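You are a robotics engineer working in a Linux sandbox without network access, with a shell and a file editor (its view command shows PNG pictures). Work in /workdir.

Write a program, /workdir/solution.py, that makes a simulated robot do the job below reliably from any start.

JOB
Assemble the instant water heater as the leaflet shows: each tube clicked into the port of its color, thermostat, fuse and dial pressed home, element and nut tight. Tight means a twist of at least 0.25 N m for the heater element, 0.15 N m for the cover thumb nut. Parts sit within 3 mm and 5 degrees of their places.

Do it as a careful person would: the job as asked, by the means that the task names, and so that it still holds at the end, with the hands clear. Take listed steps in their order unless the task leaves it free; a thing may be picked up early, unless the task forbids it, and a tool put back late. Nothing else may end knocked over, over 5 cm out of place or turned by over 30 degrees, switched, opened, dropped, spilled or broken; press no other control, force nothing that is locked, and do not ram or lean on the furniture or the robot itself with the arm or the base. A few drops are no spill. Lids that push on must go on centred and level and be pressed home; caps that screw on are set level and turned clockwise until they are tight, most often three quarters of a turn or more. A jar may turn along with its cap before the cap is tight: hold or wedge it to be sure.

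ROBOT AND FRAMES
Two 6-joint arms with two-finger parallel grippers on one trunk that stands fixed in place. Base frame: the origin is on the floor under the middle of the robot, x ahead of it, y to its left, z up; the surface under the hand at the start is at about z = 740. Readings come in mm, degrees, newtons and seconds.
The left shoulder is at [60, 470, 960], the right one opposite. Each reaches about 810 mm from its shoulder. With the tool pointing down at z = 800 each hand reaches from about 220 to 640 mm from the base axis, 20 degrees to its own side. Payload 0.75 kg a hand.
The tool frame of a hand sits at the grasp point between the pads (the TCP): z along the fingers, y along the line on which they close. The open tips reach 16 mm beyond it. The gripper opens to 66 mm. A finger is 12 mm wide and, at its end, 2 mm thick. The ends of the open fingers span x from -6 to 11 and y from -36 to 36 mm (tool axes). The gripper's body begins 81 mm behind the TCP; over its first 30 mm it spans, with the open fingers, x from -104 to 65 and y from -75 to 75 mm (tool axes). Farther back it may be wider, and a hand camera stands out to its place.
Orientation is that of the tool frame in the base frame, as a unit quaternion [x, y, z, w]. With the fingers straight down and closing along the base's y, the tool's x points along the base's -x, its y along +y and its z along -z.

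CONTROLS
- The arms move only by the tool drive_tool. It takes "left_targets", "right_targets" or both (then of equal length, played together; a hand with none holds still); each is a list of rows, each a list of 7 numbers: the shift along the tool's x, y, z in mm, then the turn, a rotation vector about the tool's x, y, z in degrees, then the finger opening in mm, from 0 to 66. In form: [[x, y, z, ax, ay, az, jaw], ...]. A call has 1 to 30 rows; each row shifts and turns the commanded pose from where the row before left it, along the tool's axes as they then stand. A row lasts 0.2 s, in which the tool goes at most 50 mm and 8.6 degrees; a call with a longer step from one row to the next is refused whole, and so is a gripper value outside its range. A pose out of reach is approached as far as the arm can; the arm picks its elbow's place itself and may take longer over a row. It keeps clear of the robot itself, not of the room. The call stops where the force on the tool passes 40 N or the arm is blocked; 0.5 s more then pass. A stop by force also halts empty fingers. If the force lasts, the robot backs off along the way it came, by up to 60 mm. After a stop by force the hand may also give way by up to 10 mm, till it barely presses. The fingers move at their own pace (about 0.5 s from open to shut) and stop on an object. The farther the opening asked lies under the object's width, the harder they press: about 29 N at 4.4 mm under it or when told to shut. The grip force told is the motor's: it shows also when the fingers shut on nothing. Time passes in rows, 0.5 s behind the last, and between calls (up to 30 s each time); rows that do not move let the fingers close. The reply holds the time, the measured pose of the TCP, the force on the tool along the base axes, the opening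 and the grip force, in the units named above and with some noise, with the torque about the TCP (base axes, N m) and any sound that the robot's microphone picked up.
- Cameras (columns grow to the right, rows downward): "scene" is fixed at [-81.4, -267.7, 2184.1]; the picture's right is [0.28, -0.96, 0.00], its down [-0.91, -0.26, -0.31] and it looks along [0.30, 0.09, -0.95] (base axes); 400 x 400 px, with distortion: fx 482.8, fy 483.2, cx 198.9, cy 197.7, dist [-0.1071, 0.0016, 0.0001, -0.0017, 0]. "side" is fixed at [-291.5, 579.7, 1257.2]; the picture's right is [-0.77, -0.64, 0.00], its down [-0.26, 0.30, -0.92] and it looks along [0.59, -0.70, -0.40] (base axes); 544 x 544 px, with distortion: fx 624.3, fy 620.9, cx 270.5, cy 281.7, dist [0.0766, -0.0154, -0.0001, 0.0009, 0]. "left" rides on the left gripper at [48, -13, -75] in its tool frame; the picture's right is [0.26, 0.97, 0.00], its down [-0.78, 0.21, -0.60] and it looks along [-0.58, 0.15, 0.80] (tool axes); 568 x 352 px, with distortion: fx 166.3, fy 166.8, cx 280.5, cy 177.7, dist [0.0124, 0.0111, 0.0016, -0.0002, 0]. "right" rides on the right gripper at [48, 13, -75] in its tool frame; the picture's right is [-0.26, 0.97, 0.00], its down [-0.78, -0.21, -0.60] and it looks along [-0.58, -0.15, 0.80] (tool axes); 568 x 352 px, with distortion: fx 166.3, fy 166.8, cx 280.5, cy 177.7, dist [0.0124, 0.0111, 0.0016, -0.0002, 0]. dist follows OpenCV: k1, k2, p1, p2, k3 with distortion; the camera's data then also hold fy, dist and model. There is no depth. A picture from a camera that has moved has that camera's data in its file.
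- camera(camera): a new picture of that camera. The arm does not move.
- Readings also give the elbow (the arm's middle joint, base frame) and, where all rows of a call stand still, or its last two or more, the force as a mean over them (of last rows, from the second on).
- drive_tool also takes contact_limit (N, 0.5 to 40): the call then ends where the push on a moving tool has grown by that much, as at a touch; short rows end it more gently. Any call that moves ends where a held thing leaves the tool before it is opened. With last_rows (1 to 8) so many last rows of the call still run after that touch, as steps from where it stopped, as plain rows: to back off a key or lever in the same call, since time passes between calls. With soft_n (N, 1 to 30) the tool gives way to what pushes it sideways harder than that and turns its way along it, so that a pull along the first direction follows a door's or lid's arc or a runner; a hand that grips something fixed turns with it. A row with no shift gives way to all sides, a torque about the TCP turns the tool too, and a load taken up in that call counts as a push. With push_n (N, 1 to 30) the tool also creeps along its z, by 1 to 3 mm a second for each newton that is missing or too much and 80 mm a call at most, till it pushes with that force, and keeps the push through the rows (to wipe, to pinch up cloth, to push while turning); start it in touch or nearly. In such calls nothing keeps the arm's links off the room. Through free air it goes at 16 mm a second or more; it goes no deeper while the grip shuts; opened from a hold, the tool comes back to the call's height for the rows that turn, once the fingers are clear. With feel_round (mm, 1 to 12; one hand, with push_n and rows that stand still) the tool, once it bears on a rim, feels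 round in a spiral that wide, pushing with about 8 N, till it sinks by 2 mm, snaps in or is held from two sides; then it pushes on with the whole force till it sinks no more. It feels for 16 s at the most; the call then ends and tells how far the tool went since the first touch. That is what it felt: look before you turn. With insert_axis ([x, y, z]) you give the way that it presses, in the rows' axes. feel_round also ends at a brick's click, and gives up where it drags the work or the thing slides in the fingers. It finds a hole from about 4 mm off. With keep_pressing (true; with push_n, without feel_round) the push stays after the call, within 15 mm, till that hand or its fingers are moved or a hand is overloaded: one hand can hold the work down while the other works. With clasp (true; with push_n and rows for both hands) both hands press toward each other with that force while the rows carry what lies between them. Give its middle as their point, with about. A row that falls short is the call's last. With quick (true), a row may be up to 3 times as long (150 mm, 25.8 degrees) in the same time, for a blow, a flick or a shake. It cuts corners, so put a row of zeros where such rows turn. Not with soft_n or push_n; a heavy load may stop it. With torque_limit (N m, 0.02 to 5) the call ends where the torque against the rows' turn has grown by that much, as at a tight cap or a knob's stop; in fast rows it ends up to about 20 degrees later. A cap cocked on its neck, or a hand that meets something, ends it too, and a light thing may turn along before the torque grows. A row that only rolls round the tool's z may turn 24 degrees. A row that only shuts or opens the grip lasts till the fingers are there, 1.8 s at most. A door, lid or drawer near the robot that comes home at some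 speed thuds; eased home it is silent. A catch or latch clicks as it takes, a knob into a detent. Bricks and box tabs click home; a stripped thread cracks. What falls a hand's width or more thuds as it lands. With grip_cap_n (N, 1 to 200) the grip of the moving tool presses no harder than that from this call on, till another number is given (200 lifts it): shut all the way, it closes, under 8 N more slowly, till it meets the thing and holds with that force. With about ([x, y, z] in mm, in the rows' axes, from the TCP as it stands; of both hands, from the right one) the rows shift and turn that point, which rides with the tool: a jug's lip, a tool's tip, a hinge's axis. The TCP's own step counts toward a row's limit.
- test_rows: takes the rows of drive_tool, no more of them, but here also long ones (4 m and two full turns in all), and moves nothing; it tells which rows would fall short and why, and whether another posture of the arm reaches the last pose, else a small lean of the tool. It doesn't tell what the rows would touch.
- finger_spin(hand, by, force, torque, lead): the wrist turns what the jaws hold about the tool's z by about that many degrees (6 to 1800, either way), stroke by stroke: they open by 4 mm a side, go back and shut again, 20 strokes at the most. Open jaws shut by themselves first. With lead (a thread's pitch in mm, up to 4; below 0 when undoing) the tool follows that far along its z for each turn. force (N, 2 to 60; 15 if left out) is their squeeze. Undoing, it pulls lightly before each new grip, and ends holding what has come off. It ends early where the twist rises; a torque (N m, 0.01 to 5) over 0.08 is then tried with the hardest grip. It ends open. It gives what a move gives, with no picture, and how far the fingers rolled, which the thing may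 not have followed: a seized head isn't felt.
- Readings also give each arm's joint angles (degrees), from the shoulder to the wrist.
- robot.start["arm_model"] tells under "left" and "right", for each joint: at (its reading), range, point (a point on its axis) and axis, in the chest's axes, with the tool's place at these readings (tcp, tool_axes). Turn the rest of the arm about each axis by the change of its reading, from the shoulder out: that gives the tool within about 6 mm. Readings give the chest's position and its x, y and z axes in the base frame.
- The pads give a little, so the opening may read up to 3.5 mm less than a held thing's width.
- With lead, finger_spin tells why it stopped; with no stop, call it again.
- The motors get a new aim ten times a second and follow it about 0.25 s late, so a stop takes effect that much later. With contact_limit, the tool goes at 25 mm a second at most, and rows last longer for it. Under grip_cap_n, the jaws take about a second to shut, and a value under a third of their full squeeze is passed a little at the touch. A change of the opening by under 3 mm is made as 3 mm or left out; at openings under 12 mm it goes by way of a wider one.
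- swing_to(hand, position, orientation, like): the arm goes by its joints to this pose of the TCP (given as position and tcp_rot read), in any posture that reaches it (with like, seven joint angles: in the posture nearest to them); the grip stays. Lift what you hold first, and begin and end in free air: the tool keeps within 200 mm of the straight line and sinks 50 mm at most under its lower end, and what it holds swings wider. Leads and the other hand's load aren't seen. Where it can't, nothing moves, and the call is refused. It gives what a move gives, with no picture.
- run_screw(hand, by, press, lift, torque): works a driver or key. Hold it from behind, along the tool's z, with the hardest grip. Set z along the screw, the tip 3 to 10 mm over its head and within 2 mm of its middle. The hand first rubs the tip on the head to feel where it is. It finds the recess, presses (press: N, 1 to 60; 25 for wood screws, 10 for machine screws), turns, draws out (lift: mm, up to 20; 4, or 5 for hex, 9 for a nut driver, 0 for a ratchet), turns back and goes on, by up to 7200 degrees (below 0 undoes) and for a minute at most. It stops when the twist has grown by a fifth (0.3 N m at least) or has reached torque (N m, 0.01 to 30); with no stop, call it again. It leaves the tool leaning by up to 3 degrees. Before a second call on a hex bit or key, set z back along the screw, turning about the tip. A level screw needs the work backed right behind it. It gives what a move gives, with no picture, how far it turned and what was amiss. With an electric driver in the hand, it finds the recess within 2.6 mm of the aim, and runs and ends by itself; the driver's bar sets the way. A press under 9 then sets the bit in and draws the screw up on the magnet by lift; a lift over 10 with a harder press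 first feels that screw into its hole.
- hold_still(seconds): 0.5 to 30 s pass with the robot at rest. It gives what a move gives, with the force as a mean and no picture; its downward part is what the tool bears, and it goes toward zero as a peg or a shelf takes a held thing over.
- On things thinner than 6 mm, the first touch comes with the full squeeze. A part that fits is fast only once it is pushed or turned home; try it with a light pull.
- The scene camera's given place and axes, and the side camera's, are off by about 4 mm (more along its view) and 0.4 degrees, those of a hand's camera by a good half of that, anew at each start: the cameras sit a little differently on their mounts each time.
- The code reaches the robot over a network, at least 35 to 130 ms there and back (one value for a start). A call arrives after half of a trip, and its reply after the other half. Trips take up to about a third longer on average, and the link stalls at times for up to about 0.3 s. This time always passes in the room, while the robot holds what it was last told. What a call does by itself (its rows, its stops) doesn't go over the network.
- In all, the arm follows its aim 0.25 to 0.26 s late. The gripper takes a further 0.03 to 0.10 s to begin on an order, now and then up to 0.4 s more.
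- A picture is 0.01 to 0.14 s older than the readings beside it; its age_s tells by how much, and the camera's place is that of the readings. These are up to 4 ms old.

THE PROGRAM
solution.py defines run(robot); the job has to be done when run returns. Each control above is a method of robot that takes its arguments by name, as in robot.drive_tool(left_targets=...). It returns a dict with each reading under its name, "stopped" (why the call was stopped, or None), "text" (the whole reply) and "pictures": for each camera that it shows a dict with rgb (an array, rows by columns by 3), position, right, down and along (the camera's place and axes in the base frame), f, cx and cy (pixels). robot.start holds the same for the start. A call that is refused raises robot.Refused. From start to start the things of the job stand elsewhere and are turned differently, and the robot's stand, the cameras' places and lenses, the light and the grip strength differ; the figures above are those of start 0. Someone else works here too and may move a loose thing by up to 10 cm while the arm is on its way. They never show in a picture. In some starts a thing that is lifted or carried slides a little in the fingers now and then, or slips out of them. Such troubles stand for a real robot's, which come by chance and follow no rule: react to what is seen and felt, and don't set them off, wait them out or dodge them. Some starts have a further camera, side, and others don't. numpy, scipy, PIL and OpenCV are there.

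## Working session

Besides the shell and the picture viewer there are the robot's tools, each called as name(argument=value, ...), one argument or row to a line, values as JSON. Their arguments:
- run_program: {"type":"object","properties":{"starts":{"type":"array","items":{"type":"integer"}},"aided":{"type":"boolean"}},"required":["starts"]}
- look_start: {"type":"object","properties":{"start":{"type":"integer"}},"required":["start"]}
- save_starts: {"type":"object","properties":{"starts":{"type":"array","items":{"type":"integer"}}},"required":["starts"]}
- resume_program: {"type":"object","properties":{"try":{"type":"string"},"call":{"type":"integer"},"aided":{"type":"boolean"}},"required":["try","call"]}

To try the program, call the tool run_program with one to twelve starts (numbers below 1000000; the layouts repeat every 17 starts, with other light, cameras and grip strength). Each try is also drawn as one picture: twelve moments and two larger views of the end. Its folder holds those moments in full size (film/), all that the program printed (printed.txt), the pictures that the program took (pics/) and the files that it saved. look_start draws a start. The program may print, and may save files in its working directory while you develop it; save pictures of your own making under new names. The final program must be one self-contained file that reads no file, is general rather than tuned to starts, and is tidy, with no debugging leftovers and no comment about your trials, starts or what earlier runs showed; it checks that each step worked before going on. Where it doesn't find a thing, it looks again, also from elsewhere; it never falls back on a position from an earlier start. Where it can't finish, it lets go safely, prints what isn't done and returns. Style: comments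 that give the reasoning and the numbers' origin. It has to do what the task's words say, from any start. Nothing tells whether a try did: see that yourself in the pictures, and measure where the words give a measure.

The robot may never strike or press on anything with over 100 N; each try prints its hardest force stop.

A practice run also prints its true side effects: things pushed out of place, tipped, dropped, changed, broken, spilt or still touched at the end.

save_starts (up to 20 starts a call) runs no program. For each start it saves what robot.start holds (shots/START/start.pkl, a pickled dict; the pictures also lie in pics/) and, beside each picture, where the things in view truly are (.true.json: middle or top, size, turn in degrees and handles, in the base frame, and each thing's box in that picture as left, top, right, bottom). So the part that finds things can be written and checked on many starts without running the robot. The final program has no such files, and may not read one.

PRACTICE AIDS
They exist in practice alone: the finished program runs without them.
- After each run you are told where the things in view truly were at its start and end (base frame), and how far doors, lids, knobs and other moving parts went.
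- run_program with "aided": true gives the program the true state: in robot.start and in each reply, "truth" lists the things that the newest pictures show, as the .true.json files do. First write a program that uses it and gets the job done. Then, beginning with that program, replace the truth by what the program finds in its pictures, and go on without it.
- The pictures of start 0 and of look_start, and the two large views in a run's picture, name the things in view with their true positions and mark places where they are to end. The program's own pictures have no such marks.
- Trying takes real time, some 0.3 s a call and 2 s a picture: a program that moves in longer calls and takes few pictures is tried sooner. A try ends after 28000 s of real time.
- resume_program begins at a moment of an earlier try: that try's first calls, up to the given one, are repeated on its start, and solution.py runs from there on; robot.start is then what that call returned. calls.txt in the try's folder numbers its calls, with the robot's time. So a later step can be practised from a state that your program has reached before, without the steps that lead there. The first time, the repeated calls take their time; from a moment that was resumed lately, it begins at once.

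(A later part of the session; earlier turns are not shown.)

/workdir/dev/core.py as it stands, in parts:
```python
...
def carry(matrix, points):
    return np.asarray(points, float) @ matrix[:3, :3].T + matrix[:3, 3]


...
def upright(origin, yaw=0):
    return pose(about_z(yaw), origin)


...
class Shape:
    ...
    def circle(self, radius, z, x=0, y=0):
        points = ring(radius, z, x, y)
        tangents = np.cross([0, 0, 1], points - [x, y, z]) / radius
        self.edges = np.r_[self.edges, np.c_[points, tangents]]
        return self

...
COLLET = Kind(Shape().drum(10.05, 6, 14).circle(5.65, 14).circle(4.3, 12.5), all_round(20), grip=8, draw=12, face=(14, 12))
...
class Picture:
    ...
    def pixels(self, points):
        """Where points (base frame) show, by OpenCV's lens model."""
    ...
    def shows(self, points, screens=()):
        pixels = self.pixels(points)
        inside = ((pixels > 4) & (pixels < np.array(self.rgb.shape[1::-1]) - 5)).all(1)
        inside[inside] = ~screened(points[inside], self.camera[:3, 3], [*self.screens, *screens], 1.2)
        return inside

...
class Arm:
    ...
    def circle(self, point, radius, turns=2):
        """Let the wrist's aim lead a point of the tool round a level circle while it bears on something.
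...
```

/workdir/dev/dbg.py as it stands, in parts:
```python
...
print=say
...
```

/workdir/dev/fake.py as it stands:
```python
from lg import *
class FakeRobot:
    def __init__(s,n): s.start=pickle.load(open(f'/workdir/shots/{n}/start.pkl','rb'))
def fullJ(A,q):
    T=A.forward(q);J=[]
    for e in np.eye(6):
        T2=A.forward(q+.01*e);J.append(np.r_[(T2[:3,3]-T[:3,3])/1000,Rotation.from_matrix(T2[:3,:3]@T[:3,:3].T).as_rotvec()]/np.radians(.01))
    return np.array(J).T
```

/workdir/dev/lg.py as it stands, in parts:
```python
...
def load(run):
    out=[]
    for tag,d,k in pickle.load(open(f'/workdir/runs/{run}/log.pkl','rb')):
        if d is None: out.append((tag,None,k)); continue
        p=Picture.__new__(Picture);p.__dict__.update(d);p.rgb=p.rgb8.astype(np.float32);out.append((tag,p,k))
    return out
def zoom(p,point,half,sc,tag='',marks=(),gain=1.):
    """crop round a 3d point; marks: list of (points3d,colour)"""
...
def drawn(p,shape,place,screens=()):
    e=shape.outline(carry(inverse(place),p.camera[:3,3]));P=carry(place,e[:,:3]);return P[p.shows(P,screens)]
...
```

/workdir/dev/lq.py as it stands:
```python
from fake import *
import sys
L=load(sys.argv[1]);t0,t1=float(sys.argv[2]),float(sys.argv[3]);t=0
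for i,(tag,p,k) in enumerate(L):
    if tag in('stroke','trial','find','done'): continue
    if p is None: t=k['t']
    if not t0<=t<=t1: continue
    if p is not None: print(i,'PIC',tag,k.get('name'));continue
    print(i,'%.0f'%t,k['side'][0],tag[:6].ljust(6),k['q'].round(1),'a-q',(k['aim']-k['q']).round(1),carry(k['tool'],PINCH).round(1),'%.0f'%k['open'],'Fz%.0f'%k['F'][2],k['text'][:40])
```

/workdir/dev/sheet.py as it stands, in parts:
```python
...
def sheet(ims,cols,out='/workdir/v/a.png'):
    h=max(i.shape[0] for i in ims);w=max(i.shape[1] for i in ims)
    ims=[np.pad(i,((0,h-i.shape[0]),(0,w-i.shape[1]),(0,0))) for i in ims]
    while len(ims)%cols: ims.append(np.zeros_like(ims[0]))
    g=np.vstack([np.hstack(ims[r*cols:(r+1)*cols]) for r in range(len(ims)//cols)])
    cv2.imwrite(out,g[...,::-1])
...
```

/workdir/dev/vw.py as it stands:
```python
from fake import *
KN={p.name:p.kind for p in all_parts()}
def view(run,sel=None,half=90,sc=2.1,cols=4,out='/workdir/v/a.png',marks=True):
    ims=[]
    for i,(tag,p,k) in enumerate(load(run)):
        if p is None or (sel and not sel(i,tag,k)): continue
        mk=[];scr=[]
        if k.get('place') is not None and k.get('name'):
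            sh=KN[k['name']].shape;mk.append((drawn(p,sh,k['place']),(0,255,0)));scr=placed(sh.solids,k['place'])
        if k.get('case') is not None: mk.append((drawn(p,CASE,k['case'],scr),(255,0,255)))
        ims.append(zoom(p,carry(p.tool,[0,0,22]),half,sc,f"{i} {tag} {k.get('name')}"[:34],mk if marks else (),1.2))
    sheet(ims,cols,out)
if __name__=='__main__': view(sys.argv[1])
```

View /workdir/v/a.png

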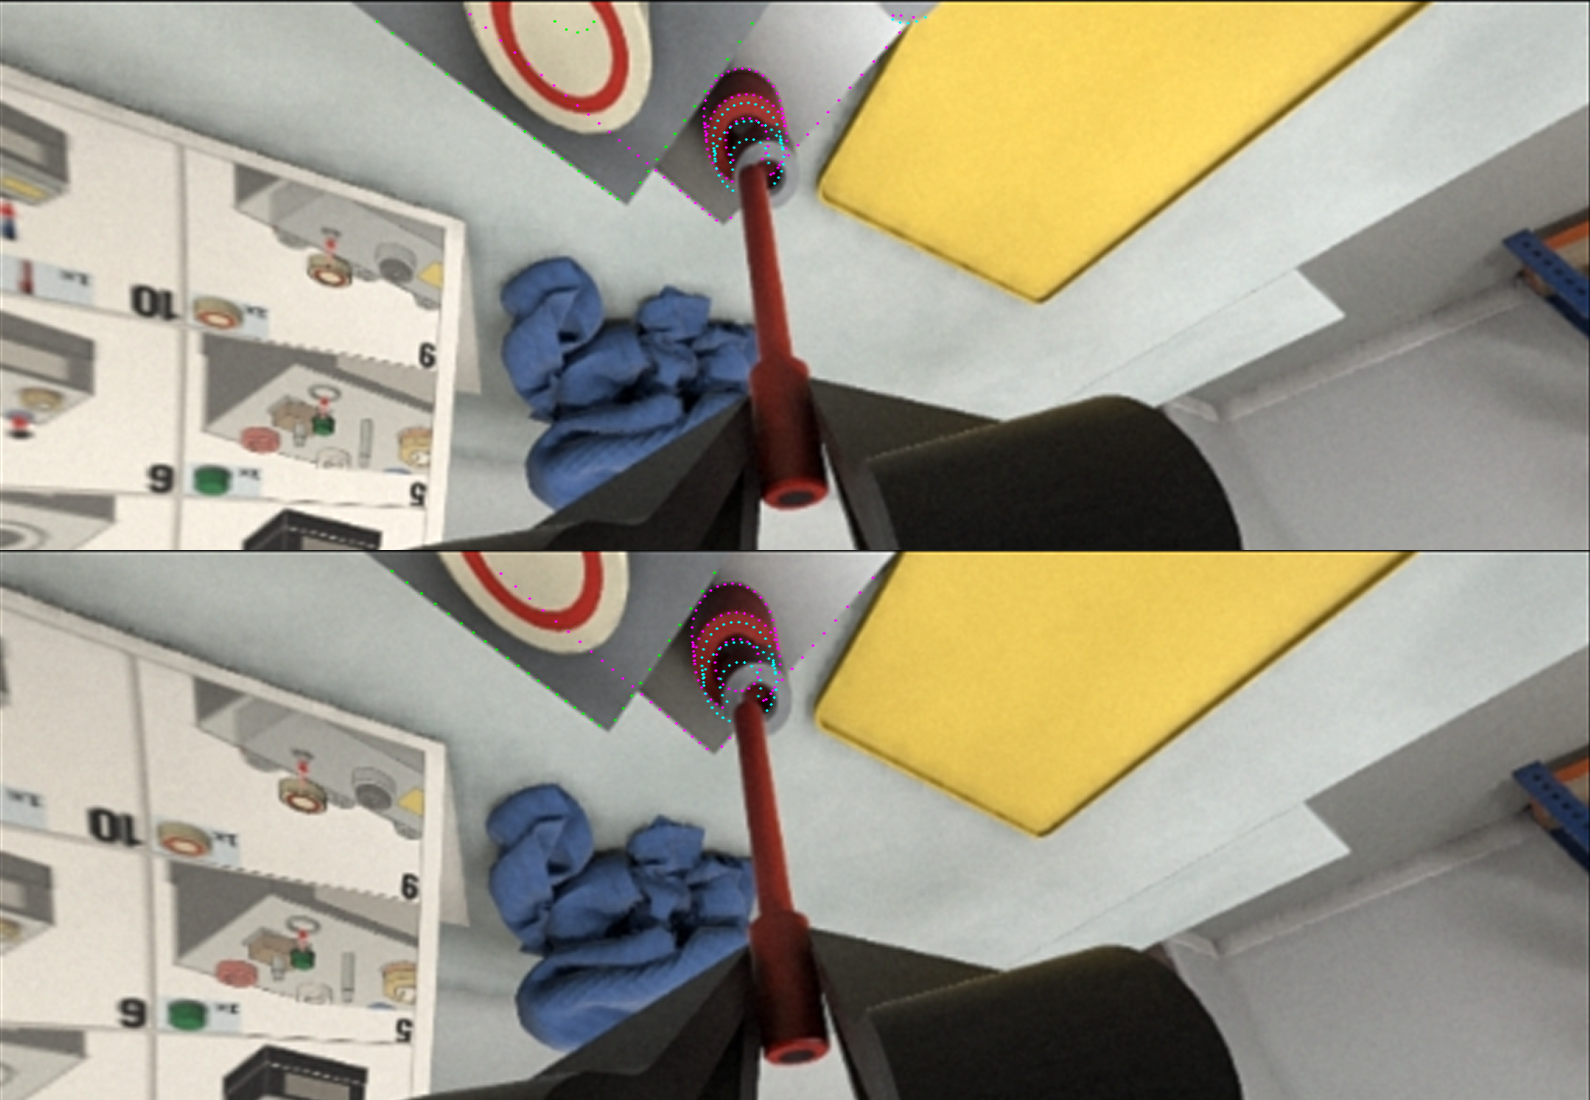

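```bash
cd /workdir/dev; head -c 600 ../runs/027_start24/printed.txt; python3 - <<'E'
from vw import *
L=load('027_start24')
ims=[]
for i,(tag,p,k) in enumerate(L):
    if p is None: t=k['t']
    if tag=='trial' and 'collet' in k['name']: print(i,t,k['name'],k['a'].round(1),k['b'].round(1))
    if p is not None and k.get('case') is not None and t>960 and tag!='over' and (i<1145):
        case=k['case'];pt=carry(case,(55,48,15))
        if p.shows(pt[None])[0] and (('red' in k.get('name','') and i<1000) or tag=='seated'):
            mk=[(drawn(p,COLLET.shape,case@upright((55,48,5.8))),(0,255,255))]
            ims.append(zoom(p,pt,28,4.6,f"{i} {t:.0f} {tag} {k['name'][:6]}",mk,1.3))
print(len(ims))
sheet(ims[:24],6,'/workdir/v/a.png')
E
python3 lq.py 027_start24 990 1045
```

```text
573 1007.0 collet for the red port [ 0.2 -0.1  9.6] [ 1.4 -0.   0.7]
672 1168.5 collet for the white port [ 1.3 -0.9  7.7] [ 1.3 -0.   0. ]
769 1332.1 collet for the blue port [ 0.1 -0.5  8.3] [ 0.9  0.4 -0.8]
17
560 991 l follow [-46.3  45.4  38.8   0.3  64.6  -0.8] a-q [ 0.1 -1.4 -0.6  0.1 -0.5 -0. ] [511.3   1.2 969.9] 19 Fz-3 
561 PIC held collet for the red port
562 994 l follow [-46.3  49.9  39.4   0.5  64.2  -0.9] a-q [ 0.  -1.6 -0.9 -0.1 -0.2 -0.1] [510.6   2.6 915.1] 19 Fz-4 
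563 PIC held collet for the red port
564 995 l dip    [-46.3  49.9  39.6   0.3  64.   -0.8] a-q [-0.  -0.6 -1.1  0.1 -0.  -0.1] [510.3   2.4 913.6] 19 Fz-2 
565 996 l dip    [-46.3  50.   39.8   0.3  63.8  -0.7] a-q [-0.  -0.3 -1.4  0.1  0.2 -0.2] [509.9   2.3 911.2] 19 Fz0 
566 997 l dip    [-46.3  50.5  39.5   0.6  63.9  -0.8] a-q [-0.  -0.4 -1.  -0.2  0.1 -0.2] [511.    2.8 908. ] 19 Fz1 
567 PIC held collet for the red port
568 999 l nudge  [-46.3  50.8  39.5   0.1  63.4  -1. ] a-q [-0.1 -0.7 -1.   0.2  0.3 -0. ] [511.1   0.9 905.7] 19 Fz2 
569 1001 l nudge  [-46.3  51.1  39.    0.3  64.2  -1.1] a-q [-0.  -1.  -0.5 -0.  -0.3  0.1] [510.4   2.1 904.2] 19 Fz1 
570 1002 l dip    [-46.3  51.4  39.3   0.4  63.9  -0.9] a-q [-0.  -0.6 -0.8 -0.1  0.1 -0. ] [510.7   2.8 899.3] 19 Fz0 
571 1003 l dip    [-46.3  51.7  38.9   0.4  64.1  -0.9] a-q [-0.1 -0.7 -0.4 -0.  -0.1 -0. ] [510.9   2.5 898. ] 19 Fz-2 
572 1007 l circle [-46.3  52.3  38.1   0.4  64.4  -1. ] a-q [-0.  -1.4  0.3 -0.1 -0.4  0. ] [511.6   1.7 895.3] 19 Fz3 
574 1008 l ease   [-46.3  52.3  37.4   0.2  64.9  -0.9] a-q [-0.  -1.4 -0.2  0.2 -0.4 -0.1] [511.7   0.9 899.5] 18 Fz4 
575 1009 l grip   [-46.3  52.2  37.6   0.4  65.   -0.9] a-q [-0.  -1.3 -0.4  0.  -0.6 -0. ] [511.5   2.1 899.5] 29 Fz-1 
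576 1011 l follow [-46.3  52.4  33.9   0.4  68.3  -0.9] a-q [ 0.  -1.5 -0.2  0.  -0.3 -0. ] [511.8   1.4 917.4] 29 Fz1 
577 PIC seated collet for the red port
578 1014 l follow [-46.3  51.5  35.6   0.8  66.   -1. ] a-q [-0.1 -1.6 -0.6 -0.2  0.   0. ] [515.2   0.2 919.5] 32 Fz-2 
579 PIC seated collet for the red port
580 1015 l grip   [-46.3  51.5  35.4   0.8  66.5  -1. ] a-q [-0.1 -1.7 -0.4 -0.2 -0.5  0. ] [514.3   0.9 919.4] 12 Fz-4 
581 1017 l nudge  [-46.3  51.6  35.5   0.1  66.1  -1. ] a-q [-0.  -1.7 -0.5  0.1 -0.2  0. ] [513.3  -1.5 919. ] 12 Fz-2 
582 1019 l nudge  [-46.3  51.7  35.3   0.4  66.2  -1. ] a-q [-0.1 -1.8 -0.3  0.2 -0.1  0. ] [514.4  -0.9 919.2] 12 Fz2 
583 1020 l dip    [-46.3  52.8  35.2   0.7  66.7  -1. ] a-q [-0.  -1.  -0.2 -0.1 -0.7  0. ] [512.9   1.5 905.2] 12 Fz-3 
584 1022 l nudge  [-46.4  53.1  35.    0.4  66.2  -1.1] a-q [-0.  -1.3  0.  -0.  -0.4  0.1] [513.7  -1.1 904.5] 12 Fz4 
585 1024 l nudge  [-46.3  53.1  35.4   0.5  66.2  -1.1] a-q [-0.  -1.2 -0.4  0.   0.   0.1] [513.1   0.5 902.2] 12 Fz2 
586 1025 l dip    [-46.4  53.3  34.9   0.7  66.7  -1.2] a-q [-0.  -0.7  0.1 -0.2 -0.4  0.2] [513.2   0.7 902. ] 12 Fz3 
587 1027 l ease   [-46.4  53.2  35.2   0.7  66.5  -1.2] a-q [-0.   1.1  0.3  0.   1.5 -0. ] [513.1   0.9 901.5] 12 Fz15 
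588 1028 l ease   [-46.4  53.4  34.9   0.7  67.   -1.1] a-q [-0.   2.1  1.5  0.   1.9 -0.1] [512.7   1.3 901.5] 12 Fz15 
589 1030 l ease   [-46.4  54.   33.6   0.8  68.   -1.2] a-q [ 0.   2.5  3.1 -0.1  1.9  0.1] [512.4   1.3 901.4] 12 Fz18 
590 1032 l ease   [-46.4  53.9  33.6   0.9  68.5  -1.2] a-q [0. 0. 0. 0. 0. 0.] [511.9   2.8 902.1] 12 Fz-4 stopped in row 6 (left hand): the force 
591 1033 l ease   [-46.4  53.8  32.6   0.7  68.4  -1.2] a-q [-0.  -1.4  0.1  0.2  0.1 -0. ] [514.    0.1 909.4] 12 Fz-1 
592 1035 l follow [-46.4  53.3  28.3   0.9  71.2  -1.2] a-q [ 0.  -0.3 -0.2 -0.1  0.2  0. ] [516.3  -1.9 940.2] 12 Fz0 
593 1037 l grip   [-46.4  54.4  28.1   0.9  72.   -1.2] a-q [ 0.  -0.6 -1.7 -0.1  0.7  0.1] [514.8  -0.2 927.9] 46 Fz0 
594 PIC seated collet for the red port
596 1040 l follow [-46.4  51.2  29.3   1.   71.3  -1.1] a-q [-0.1 -1.4 -1.7 -0.   0.6 -0.2] [515.1   0.3 956.7] 46 Fz-2 
```

View /workdir/v/a.png

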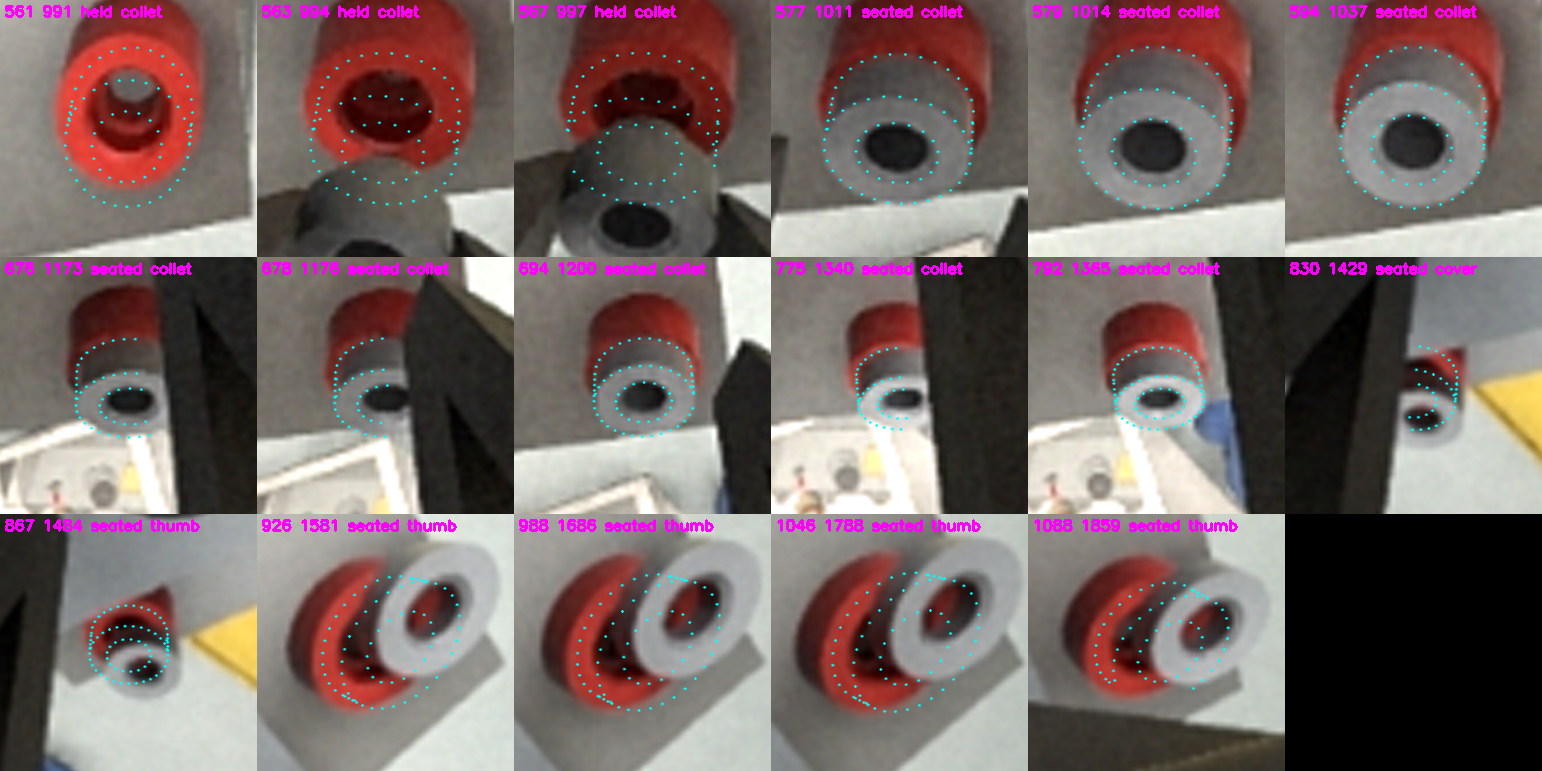

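```bash
cd /workdir/dev; python3 lq.py 027_start24 1355 1435 | cut -c1-150; python3 - <<'E'
from vw import *
L=load('027_start24')
ims=[]
for i,(tag,p,k) in enumerate(L):
    if p is not None and 792<=i<=830:
        im=np.clip(p.rgb*1.2,0,255).astype('uint8');cv2.putText(im,f'{i} {tag}',(4,16),0,0.5,(255,0,255),2)
        u=p.pixels(np.array([509.5,5,897.]))
        if abs(u).max()<2000: cv2.circle(im,tuple(u.astype(int).tolist()),18,(0,255,0),1)
        ims.append(im)
sheet(ims[:9],3,'/workdir/v/a.png')
E
```

```text
786 1355 l ease   [-51.8  49.3  39.8   0.6  89.5  -6.4] a-q [ 0.   2.2  0.3  0.   0.4 -0. ] [404.9  33.9 899.5] 12 Fz19 
787 1357 l ease   [-51.9  49.2  40.    0.8  89.4  -6.4] a-q [ 0.1  2.7  1.3 -0.1 -0.   0.1] [405.   33.9 899.4] 12 Fz24 
788 1359 l ease   [-51.8  49.1  39.9   0.7  89.7  -6.4] a-q [0. 0. 0. 0. 0. 0.] [404.6  34.6 901.2] 12 Fz-3 stopped in row 6 (left hand): the force 
789 1361 l ease   [-51.9  48.9  39.7   0.9  89.2  -6.4] a-q [ 0.1 -1.2 -0.5 -0.1  0.6  0. ] [406.6  32.3 904.4] 12 Fz-4 
790 1363 l follow [-51.8  48.1  37.5   0.8  90.9  -6.5] a-q [-0.1 -0.4 -1.4  0.1  0.9  0. ] [407.9  30.9 923.1] 12 Fz-4 
791 1365 l grip   [-51.9  48.9  36.8   0.8  91.7  -6.5] a-q [ 0.  -0.6 -0.7 -0.   0.3  0.1] [406.8  31.8 918.8] 46 Fz2 
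792 PIC seated collet for the blue port
794 1369 l follow [-51.9  44.1  38.7   0.8  90.3  -6.6] a-q [-0.  -0.9 -2.1 -0.   1.3  0. ] [407.4  30.9 956.4] 46 Fz3 
795 1374 l follow [-16.3  -7.9 110.3   0.9  76.2  -2.1] a-q [ 0.  -0.8 -0.5 -0.1  0.  -0.1] [348.4 390.6 984.6] 46 Fz1 
796 1380 r follow [85.6 24.7 71.3 -8.7 71.4 80.1] a-q [-0.1 -1.2 -0.4  0.1 -0.3 -0. ] [118.9  48.  966.5] 48 Fz0 
797 1382 r follow [85.6 31.  71.5 -8.4 71.2 80.1] a-q [-0.1 -1.  -0.5 -0.2 -0.1 -0. ] [117.8  45.5 908.8] 48 Fz0 
798 PIC standing cover
799 1386 r dip    [85.6 34.6 71.7 -8.4 71.1 80.1] a-q [-0.  -0.5 -0.7 -0.2 -0.  -0. ] [117.7  40.7 875.1] 48 Fz1 
800 1387 r dip    [85.6 34.8 71.7 -8.4 70.8 80. ] a-q [-0.1 -0.3 -0.7 -0.3  0.3  0.1] [117.6  41.6 873.3] 48 Fz3 
801 1389 r dip    [85.6 35.2 71.6 -8.4 70.9 80.1] a-q [-0.1 -0.3 -0.6 -0.2  0.2  0. ] [117.7  40.8 870.1] 48 Fz2 
802 1390 r dip    [85.6 35.4 71.5 -8.5 70.9 80.1] a-q [-0.1 -0.1 -0.5 -0.2  0.1 -0. ] [117.7  40.9 869.2] 48 Fz6 
803 1391 r dip    [85.6 35.4 71.5 -8.3 70.9 80. ] a-q [-0.   0.3 -0.6 -0.3  0.1  0.1] [117.6  40.8 869.1] 48 Fz7 
804 1392 r dip    [85.6 34.8 71.5 -8.5 71.1 80.2] a-q [-0.1 -2.1 -0.5 -0.1 -0.  -0.1] [117.8  41.4 874.4] 48 Fz-3 
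805 PIC standing cover
806 1394 r nudge  [85.6 34.6 71.4 -8.6 71.5 79.8] a-q [-0.  -1.9 -0.4 -0.2 -0.3  0.3] [118.5  40.4 876.4] 48 Fz-2 
807 1396 r dip    [85.6 34.6 71.4 -8.6 71.2 79.8] a-q [-0.  -0.4 -0.5 -0.3  0.   0.3] [118.6  41.2 876.1] 48 Fz3 
808 1397 r dip    [85.6 34.9 71.7 -8.7 70.9 79.9] a-q [-0.1 -0.2 -0.7 -0.2  0.3  0.2] [118.5  40.7 872.4] 48 Fz3 
809 1398 r grip   [85.6 35.  71.6 -8.5 71.  79.8] a-q [-0.  -0.3 -0.6 -0.3  0.2  0.3] [118.4  40.4 871.9] 29 Fz2 
810 1400 r follow [85.6 34.5 70.6 -8.1 72.8 79.6] a-q [-0.  -1.3 -0.7 -0.4 -0.1  0.1] [117.1  39.8 881.1] 29 Fz-1 
811 1402 r follow [85.6 19.8 70.7 -8.  72.9 79.6] a-q [-0.1 -1.3 -0.9 -0.1 -0.1 -0.1] [ 116.4   42.3 1013.8] 29 Fz-2 
812 1407 r follow [ 46.9  39.2  39.7   0.1  88.9 -24.6] a-q [ 0.1 -1.5 -0.9  0.  -0.1 -0. ] [ 442.7  -48.8 1001.7] 29 Fz3 
813 PIC held cover
814 1409 r follow [ 46.9  43.4  40.   -0.2  89.  -24.6] a-q [ 0.1 -1.1 -1.2  0.1 -0.1 -0. ] [443.4 -49.4 958.2] 29 Fz-6 
815 PIC held cover
816 1411 r nudge  [ 46.9  43.3  40.1   0.3  88.4 -24.9] a-q [ 0.2 -1.  -1.3  0.   0.2  0.2] [443.9 -46.8 959.1] 29 Fz-3 
817 1412 r dip    [ 46.9  43.9  40.1   0.3  88.1 -24.9] a-q [ 0.2 -0.6 -1.3 -0.   0.5  0.2] [444.4 -45.8 952.9] 29 Fz1 
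818 1413 r dip    [ 46.9  44.   40.6   0.4  87.7 -24.9] a-q [ 0.2 -0.2 -1.8 -0.1  0.9  0.2] [444.4 -45.6 949.7] 29 Fz3 
819 PIC held cover
820 1415 r nudge  [ 46.9  44.8  39.9   0.3  88.7 -24.8] a-q [ 0.1 -1.1 -1.1 -0.1  0.2  0.3] [443.2 -46.9 944.8] 29 Fz2 
821 1416 r dip    [ 46.9  45.4  40.    0.4  88.9 -24.9] a-q [ 0.2 -0.9 -1.2 -0.1  0.1  0.3] [442.4 -47.9 938. ] 29 Fz-5 
822 1418 r dip    [ 46.9  45.9  40.1   0.2  88.5 -24.8] a-q [ 0.2 -0.6 -1.3  0.1  0.4  0.2] [443.3 -47.6 933.3] 29 Fz-1 
823 1419 r dip    [ 47.   46.7  39.8   0.2  88.6 -24.9] a-q [ 0.1 -0.7 -1.   0.1  0.4  0.3] [442.9 -46.9 926.9] 29 Fz-2 
824 1420 r dip    [ 47.   47.2  39.7   0.2  88.6 -24.9] a-q [ 0.1 -0.5 -0.9  0.1  0.3  0.3] [442.9 -46.9 921.9] 29 Fz0 
825 1424 r circle [ 47.   47.9  39.2   0.2  89.  -24.9] a-q [ 0.1 -1.2 -0.4  0.1 -0.1  0.3] [442.7 -47.1 917.7] 29 Fz-4 
827 1426 r ease   [ 47.   47.9  39.2   0.2  89.  -24.8] a-q [-0.  -1.4 -0.8  0.   0.1 -0. ] [442.7 -47.  917.5] 29 Fz-4 
828 1427 r grip   [ 47.   48.   39.1   0.2  89.2 -24.9] a-q [-0.  -1.4 -0.7 -0.  -0.1 -0. ] [442.5 -47.3 917.6] 41 Fz-2 
829 1429 r follow [ 47.   49.1  32.7   0.2  94.5 -24.7] a-q [-0.  -1.7  0.5 -0.  -0.9  0.1] [442.2 -47.3 939.7] 41 Fz-6 
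830 PIC seated cover
832 1432 r follow [ 47.   47.4  31.4   0.2  95.8 -24.7] a-q [-0.  -0.9 -1.   0.   0.4 -0.1] [441.6 -48.2 963.1] 43 Fz4 
```

View /workdir/v/a.png

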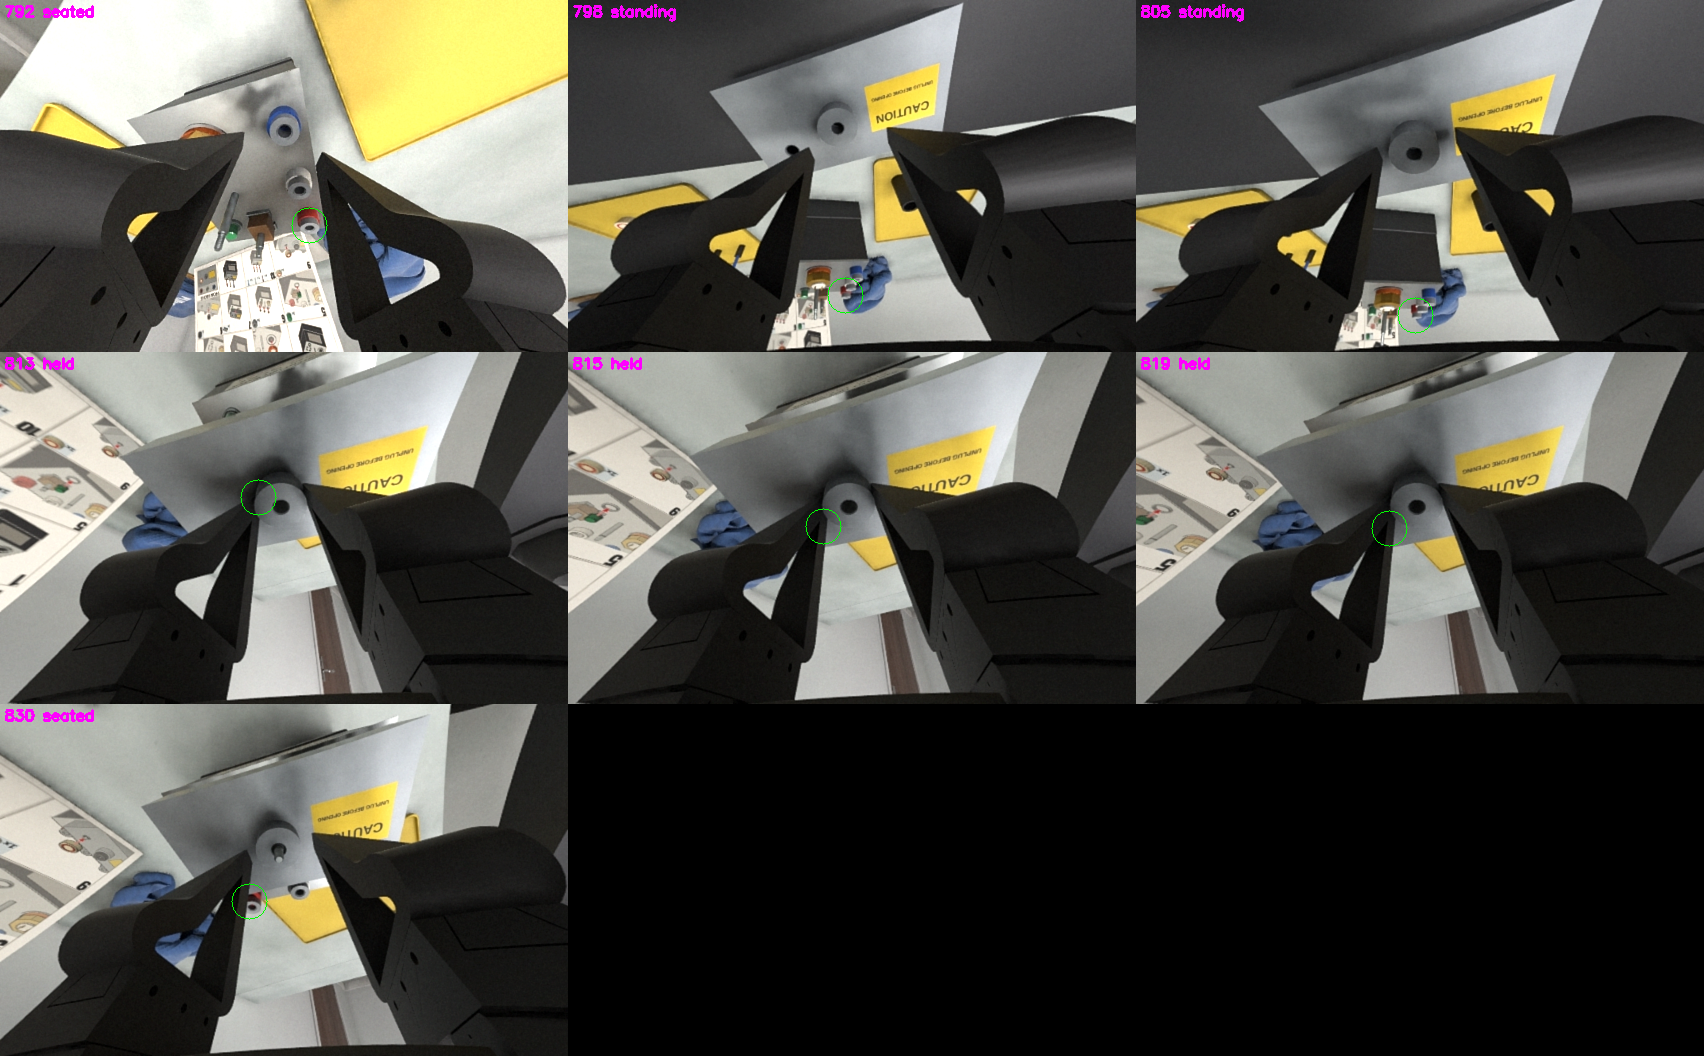

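```bash
cd /workdir/dev; python3 - <<'E'
from vw import *
L=load('027_start24')
ims=[]
case=L[792][2]['case']
for i in (792,798,805,830,867):
    tag,p,k=L[i]
    ims.append(zoom(p,np.array([500,10,897.]),32,5.5,f'{i}',[],1.3))
for i,(tag,p,k) in enumerate(L):
    if p is not None and i>1270 and tag=='over' and p.shows(np.array([[509,5,897.]]))[0]:
        ims.append(zoom(p,np.array([500,10,897.]),32,5.5,f'{i}',[],1.3))
sheet(ims[:8],4,'/workdir/v/a.png')
E
grep -n "" ../runs/027_start24/calls.txt | awk 'NR%100==0' | head -5; ls ../runs/027_start24
```

```text
100:100 214.6 s drive_tool
200:200 377.1 s drive_tool
300:300 538.0 s drive_tool
400:400 704.1 s drive_tool
500:500 878.4 s drive_tool
calls.txt
film
film.png
log.pkl
pics
printed.txt
say.txt
solution.py
```

View /workdir/v/a.png

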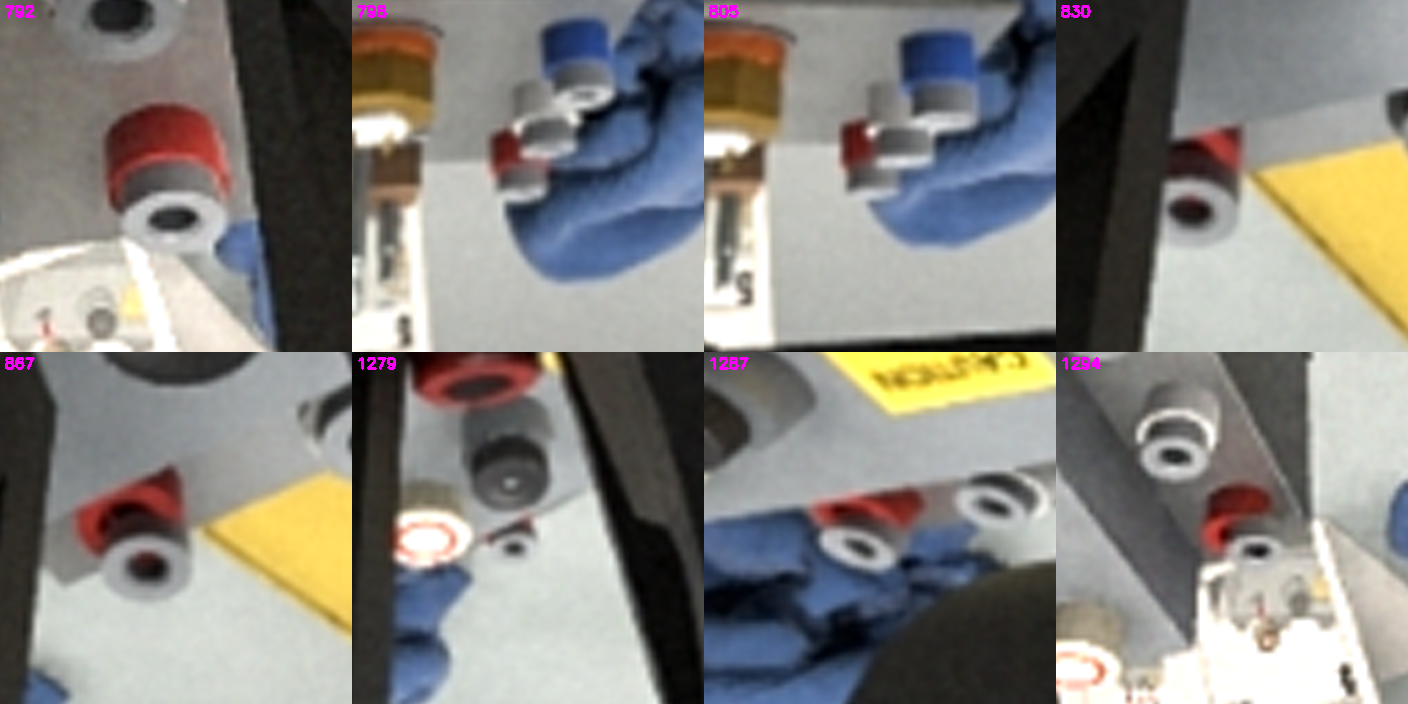

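```bash
cd /workdir; awk '$2>1396 && $2<1431' runs/027_start24/calls.txt | tr '\n' ';'; cat > solution.py <<'E'
def run(robot):
    robot.camera(camera="scene")
E
```

```text
804 1396.7 s drive_tool;805 1397.9 s drive_tool;806 1399.7 s drive_tool;807 1402.3 s drive_tool;808 1406.9 s drive_tool;809 1406.9 s camera;810 1408.9 s drive_tool;811 1409.0 s camera;812 1410.6 s drive_tool;813 1412.0 s drive_tool;814 1413.2 s drive_tool;815 1413.2 s camera;816 1414.8 s drive_tool;817 1416.2 s drive_tool;818 1417.5 s drive_tool;819 1418.9 s drive_tool;820 1420.3 s drive_tool;821 1424.3 s drive_tool;822 1425.7 s drive_tool;823 1426.8 s drive_tool;824 1429.0 s drive_tool;825 1429.8 s swing_to;826 1429.9 s camera;
```

resume_program(
  try="027_start24",
  call=811,
)

```text
start 24: the program ran to its end; ended at 1409 s after 1 calls; force stops 3, the hardest at 40 N; side effects: inst cover is still touched; picture: runs/028_start24/film.png
truly, at the start (base frame, mm): instant heater case middle [453.0, -33.0, 839.0], turned -17.0 degrees; heater gasket middle [326.0, 286.0, 748.0], turned -89.0 degrees; port collet middle [408.0, -298.0, 751.0], turned -85.0 degrees; port collet middle [415.0, -368.0, 751.0], turned -85.0 degrees; port collet middle [421.0, -438.0, 751.0], turned -85.0 degrees; wiring cover middle [517.0, 219.0, 768.0], turned -89.0 degrees; heater element middle [332.0, 146.0, 790.0], turned -89.0 degrees; thermostat middle [332.0, 216.0, 766.0], turned -89.0 degrees; thermal fuse middle [401.0, 287.0, 752.0], turned -89.0 degrees; cover thumb nut middle [330.0, -326.0, 750.0], turned -85.0 degrees; thermostat dial middle [340.0, -425.0, 751.0], turned -85.0 degrees; blue inlet tube middle [508.0, -289.0, 794.0], turned -85.0 degrees; white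 vent tube middle [514.0, -359.0, 794.0], turned -85.0 degrees; red outlet tube middle [521.0, -428.0, 794.0], turned -85.0 degrees; tube tray middle [435.0, -366.0, 757.0], turned -85.0 degrees; heater tray middle [432.0, 218.0, 778.0], turned -89.0 degrees
truly, at the end (base frame, mm): instant heater case middle [452.0, -33.0, 839.0], turned -17.0 degrees; heater gasket middle [401.0, -38.0, 883.0], turned 151.0 degrees; port collet middle [466.0, 13.0, 892.0], turned -44.0 degrees; port collet middle [519.0, -3.0, 892.0], turned -40.0 degrees; port collet middle [414.0, 30.0, 892.0], turned 115.0 degrees; wiring cover middle [447.0, -55.0, 944.0], turned -17.0 degrees; heater element middle [402.0, -38.0, 861.0], turned -120.0 degrees; thermostat middle [501.0, -53.0, 902.0], turned 163.0 degrees; thermal fuse middle [490.0, -89.0, 887.0], turned -121.0 degrees; cover thumb nut middle [330.0, -326.0, 750.0], turned -85.0 degrees; thermostat dial middle [340.0, -425.0, 751.0], turned -85.0 degrees; blue inlet tube middle [508.0, -289.0, 794.0], turned -85.0 degrees; white vent tube middle [514.0, -359.0, 794.0], turned -85.0 degrees; red outlet tube middle [521.0, -429.0, 794.0], turned -85.0 degrees; heater tray middle [432.0, 218.0, 778.0], turned -89.0 degrees; tube tray middle [435.0, -366.0, 757.0], turned -85.0 degrees
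```

resume_program(
  try="027_start24",
  call=820,
)

```text
start 24: the program ran to its end; ended at 1420 s after 1 calls; force stops 0; side effects: inst cover is still touched; picture: runs/029_start24/film.png
truly, at the start (base frame, mm): instant heater case middle [453.0, -33.0, 839.0], turned -17.0 degrees; heater gasket middle [326.0, 286.0, 748.0], turned -89.0 degrees; port collet middle [408.0, -298.0, 751.0], turned -85.0 degrees; port collet middle [415.0, -368.0, 751.0], turned -85.0 degrees; port collet middle [421.0, -438.0, 751.0], turned -85.0 degrees; wiring cover middle [517.0, 219.0, 768.0], turned -89.0 degrees; heater element middle [332.0, 146.0, 790.0], turned -89.0 degrees; thermostat middle [332.0, 216.0, 766.0], turned -89.0 degrees; thermal fuse middle [401.0, 287.0, 752.0], turned -89.0 degrees; cover thumb nut middle [330.0, -326.0, 750.0], turned -85.0 degrees; thermostat dial middle [340.0, -425.0, 751.0], turned -85.0 degrees; blue inlet tube middle [508.0, -289.0, 794.0], turned -85.0 degrees; white vent tube middle [514.0, -359.0, 794.0], turned -85.0 degrees; red outlet tube middle [521.0, -428.0, 794.0], turned -85.0 degrees; tube tray middle [435.0, -366.0, 757.0], turned -85.0 degrees; heater tray middle [432.0, 218.0, 778.0], turned -89.0 degrees
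truly, at the end (base frame, mm): instant heater case middle [452.0, -33.0, 839.0], turned -17.0 degrees; heater gasket middle [401.0, -38.0, 883.0], turned 151.0 degrees; port collet middle [466.0, 13.0, 892.0], turned -44.0 degrees; port collet middle [519.0, -3.0, 892.0], turned -40.0 degrees; port collet middle [414.0, 30.0, 892.0], turned 115.0 degrees; wiring cover middle [446.0, -53.0, 907.0], turned -17.0 degrees; heater element middle [402.0, -38.0, 861.0], turned -120.0 degrees; thermostat middle [501.0, -53.0, 902.0], turned 163.0 degrees; thermal fuse middle [490.0, -89.0, 887.0], turned -121.0 degrees; cover thumb nut middle [330.0, -326.0, 750.0], turned -85.0 degrees; thermostat dial middle [340.0, -425.0, 751.0], turned -85.0 degrees; blue inlet tube middle [508.0, -289.0, 794.0], turned -85.0 degrees; white vent tube middle [514.0, -359.0, 794.0], turned -85.0 degrees; red outlet tube middle [521.0, -429.0, 794.0], turned -85.0 degrees; heater tray middle [432.0, 218.0, 778.0], turned -89.0 degrees; tube tray middle [435.0, -366.0, 757.0], turned -85.0 degrees
```

```bash
cat /workdir/solution.py | head
```

```text
def run(robot):
    robot.camera(camera="scene")
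```

resume_program(
  try="027_start24",
  call=822,
)

```text
start 24: the program ran to its end; ended at 1426 s after 1 calls; force stops 0; side effects: inst cover is still touched; picture: runs/030_start24/film.png
truly, at the start (base frame, mm): instant heater case middle [453.0, -33.0, 839.0], turned -17.0 degrees; heater gasket middle [326.0, 286.0, 748.0], turned -89.0 degrees; port collet middle [408.0, -298.0, 751.0], turned -85.0 degrees; port collet middle [415.0, -368.0, 751.0], turned -85.0 degrees; port collet middle [421.0, -438.0, 751.0], turned -85.0 degrees; wiring cover middle [517.0, 219.0, 768.0], turned -89.0 degrees; heater element middle [332.0, 146.0, 790.0], turned -89.0 degrees; thermostat middle [332.0, 216.0, 766.0], turned -89.0 degrees; thermal fuse middle [401.0, 287.0, 752.0], turned -89.0 degrees; cover thumb nut middle [330.0, -326.0, 750.0], turned -85.0 degrees; thermostat dial middle [340.0, -425.0, 751.0], turned -85.0 degrees; blue inlet tube middle [508.0, -289.0, 794.0], turned -85.0 degrees; white vent tube middle [514.0, -359.0, 794.0], turned -85.0 degrees; red outlet tube middle [521.0, -428.0, 794.0], turned -85.0 degrees; tube tray middle [435.0, -366.0, 757.0], turned -85.0 degrees; heater tray middle [432.0, 218.0, 778.0], turned -89.0 degrees
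truly, at the end (base frame, mm): instant heater case middle [452.0, -33.0, 839.0], turned -17.0 degrees; port collet middle [466.0, 13.0, 892.0], turned -44.0 degrees; port collet middle [521.0, 3.0, 892.0], turned -35.0 degrees; port collet middle [414.0, 30.0, 892.0], turned 115.0 degrees; wiring cover middle [446.0, -53.0, 904.0], turned -17.0 degrees; cover thumb nut middle [330.0, -326.0, 750.0], turned -85.0 degrees; thermostat dial middle [340.0, -425.0, 751.0], turned -85.0 degrees; blue inlet tube middle [508.0, -289.0, 794.0], turned -85.0 degrees; white vent tube middle [514.0, -359.0, 794.0], turned -85.0 degrees; red outlet tube middle [521.0, -429.0, 794.0], turned -85.0 degrees; heater tray middle [432.0, 218.0, 778.0], turned -89.0 degrees; tube tray middle [435.0, -366.0, 757.0], turned -85.0 degrees; blue work t-shirt middle [827.0, 48.0, 780.0], its own corners (two of the hem, then the upper outer ends) [[710.0, 58.0, 742.0], [838.0, 67.0, 742.0], [726.0, -56.0, 742.0], [754.0, 119.0, 741.0]], the middle of its top edge [961.0, 24.0, 745.0], 13% lying open; instant water heater leaflet middle [812.0, -301.0, 873.0], turned -88.0 degrees
```

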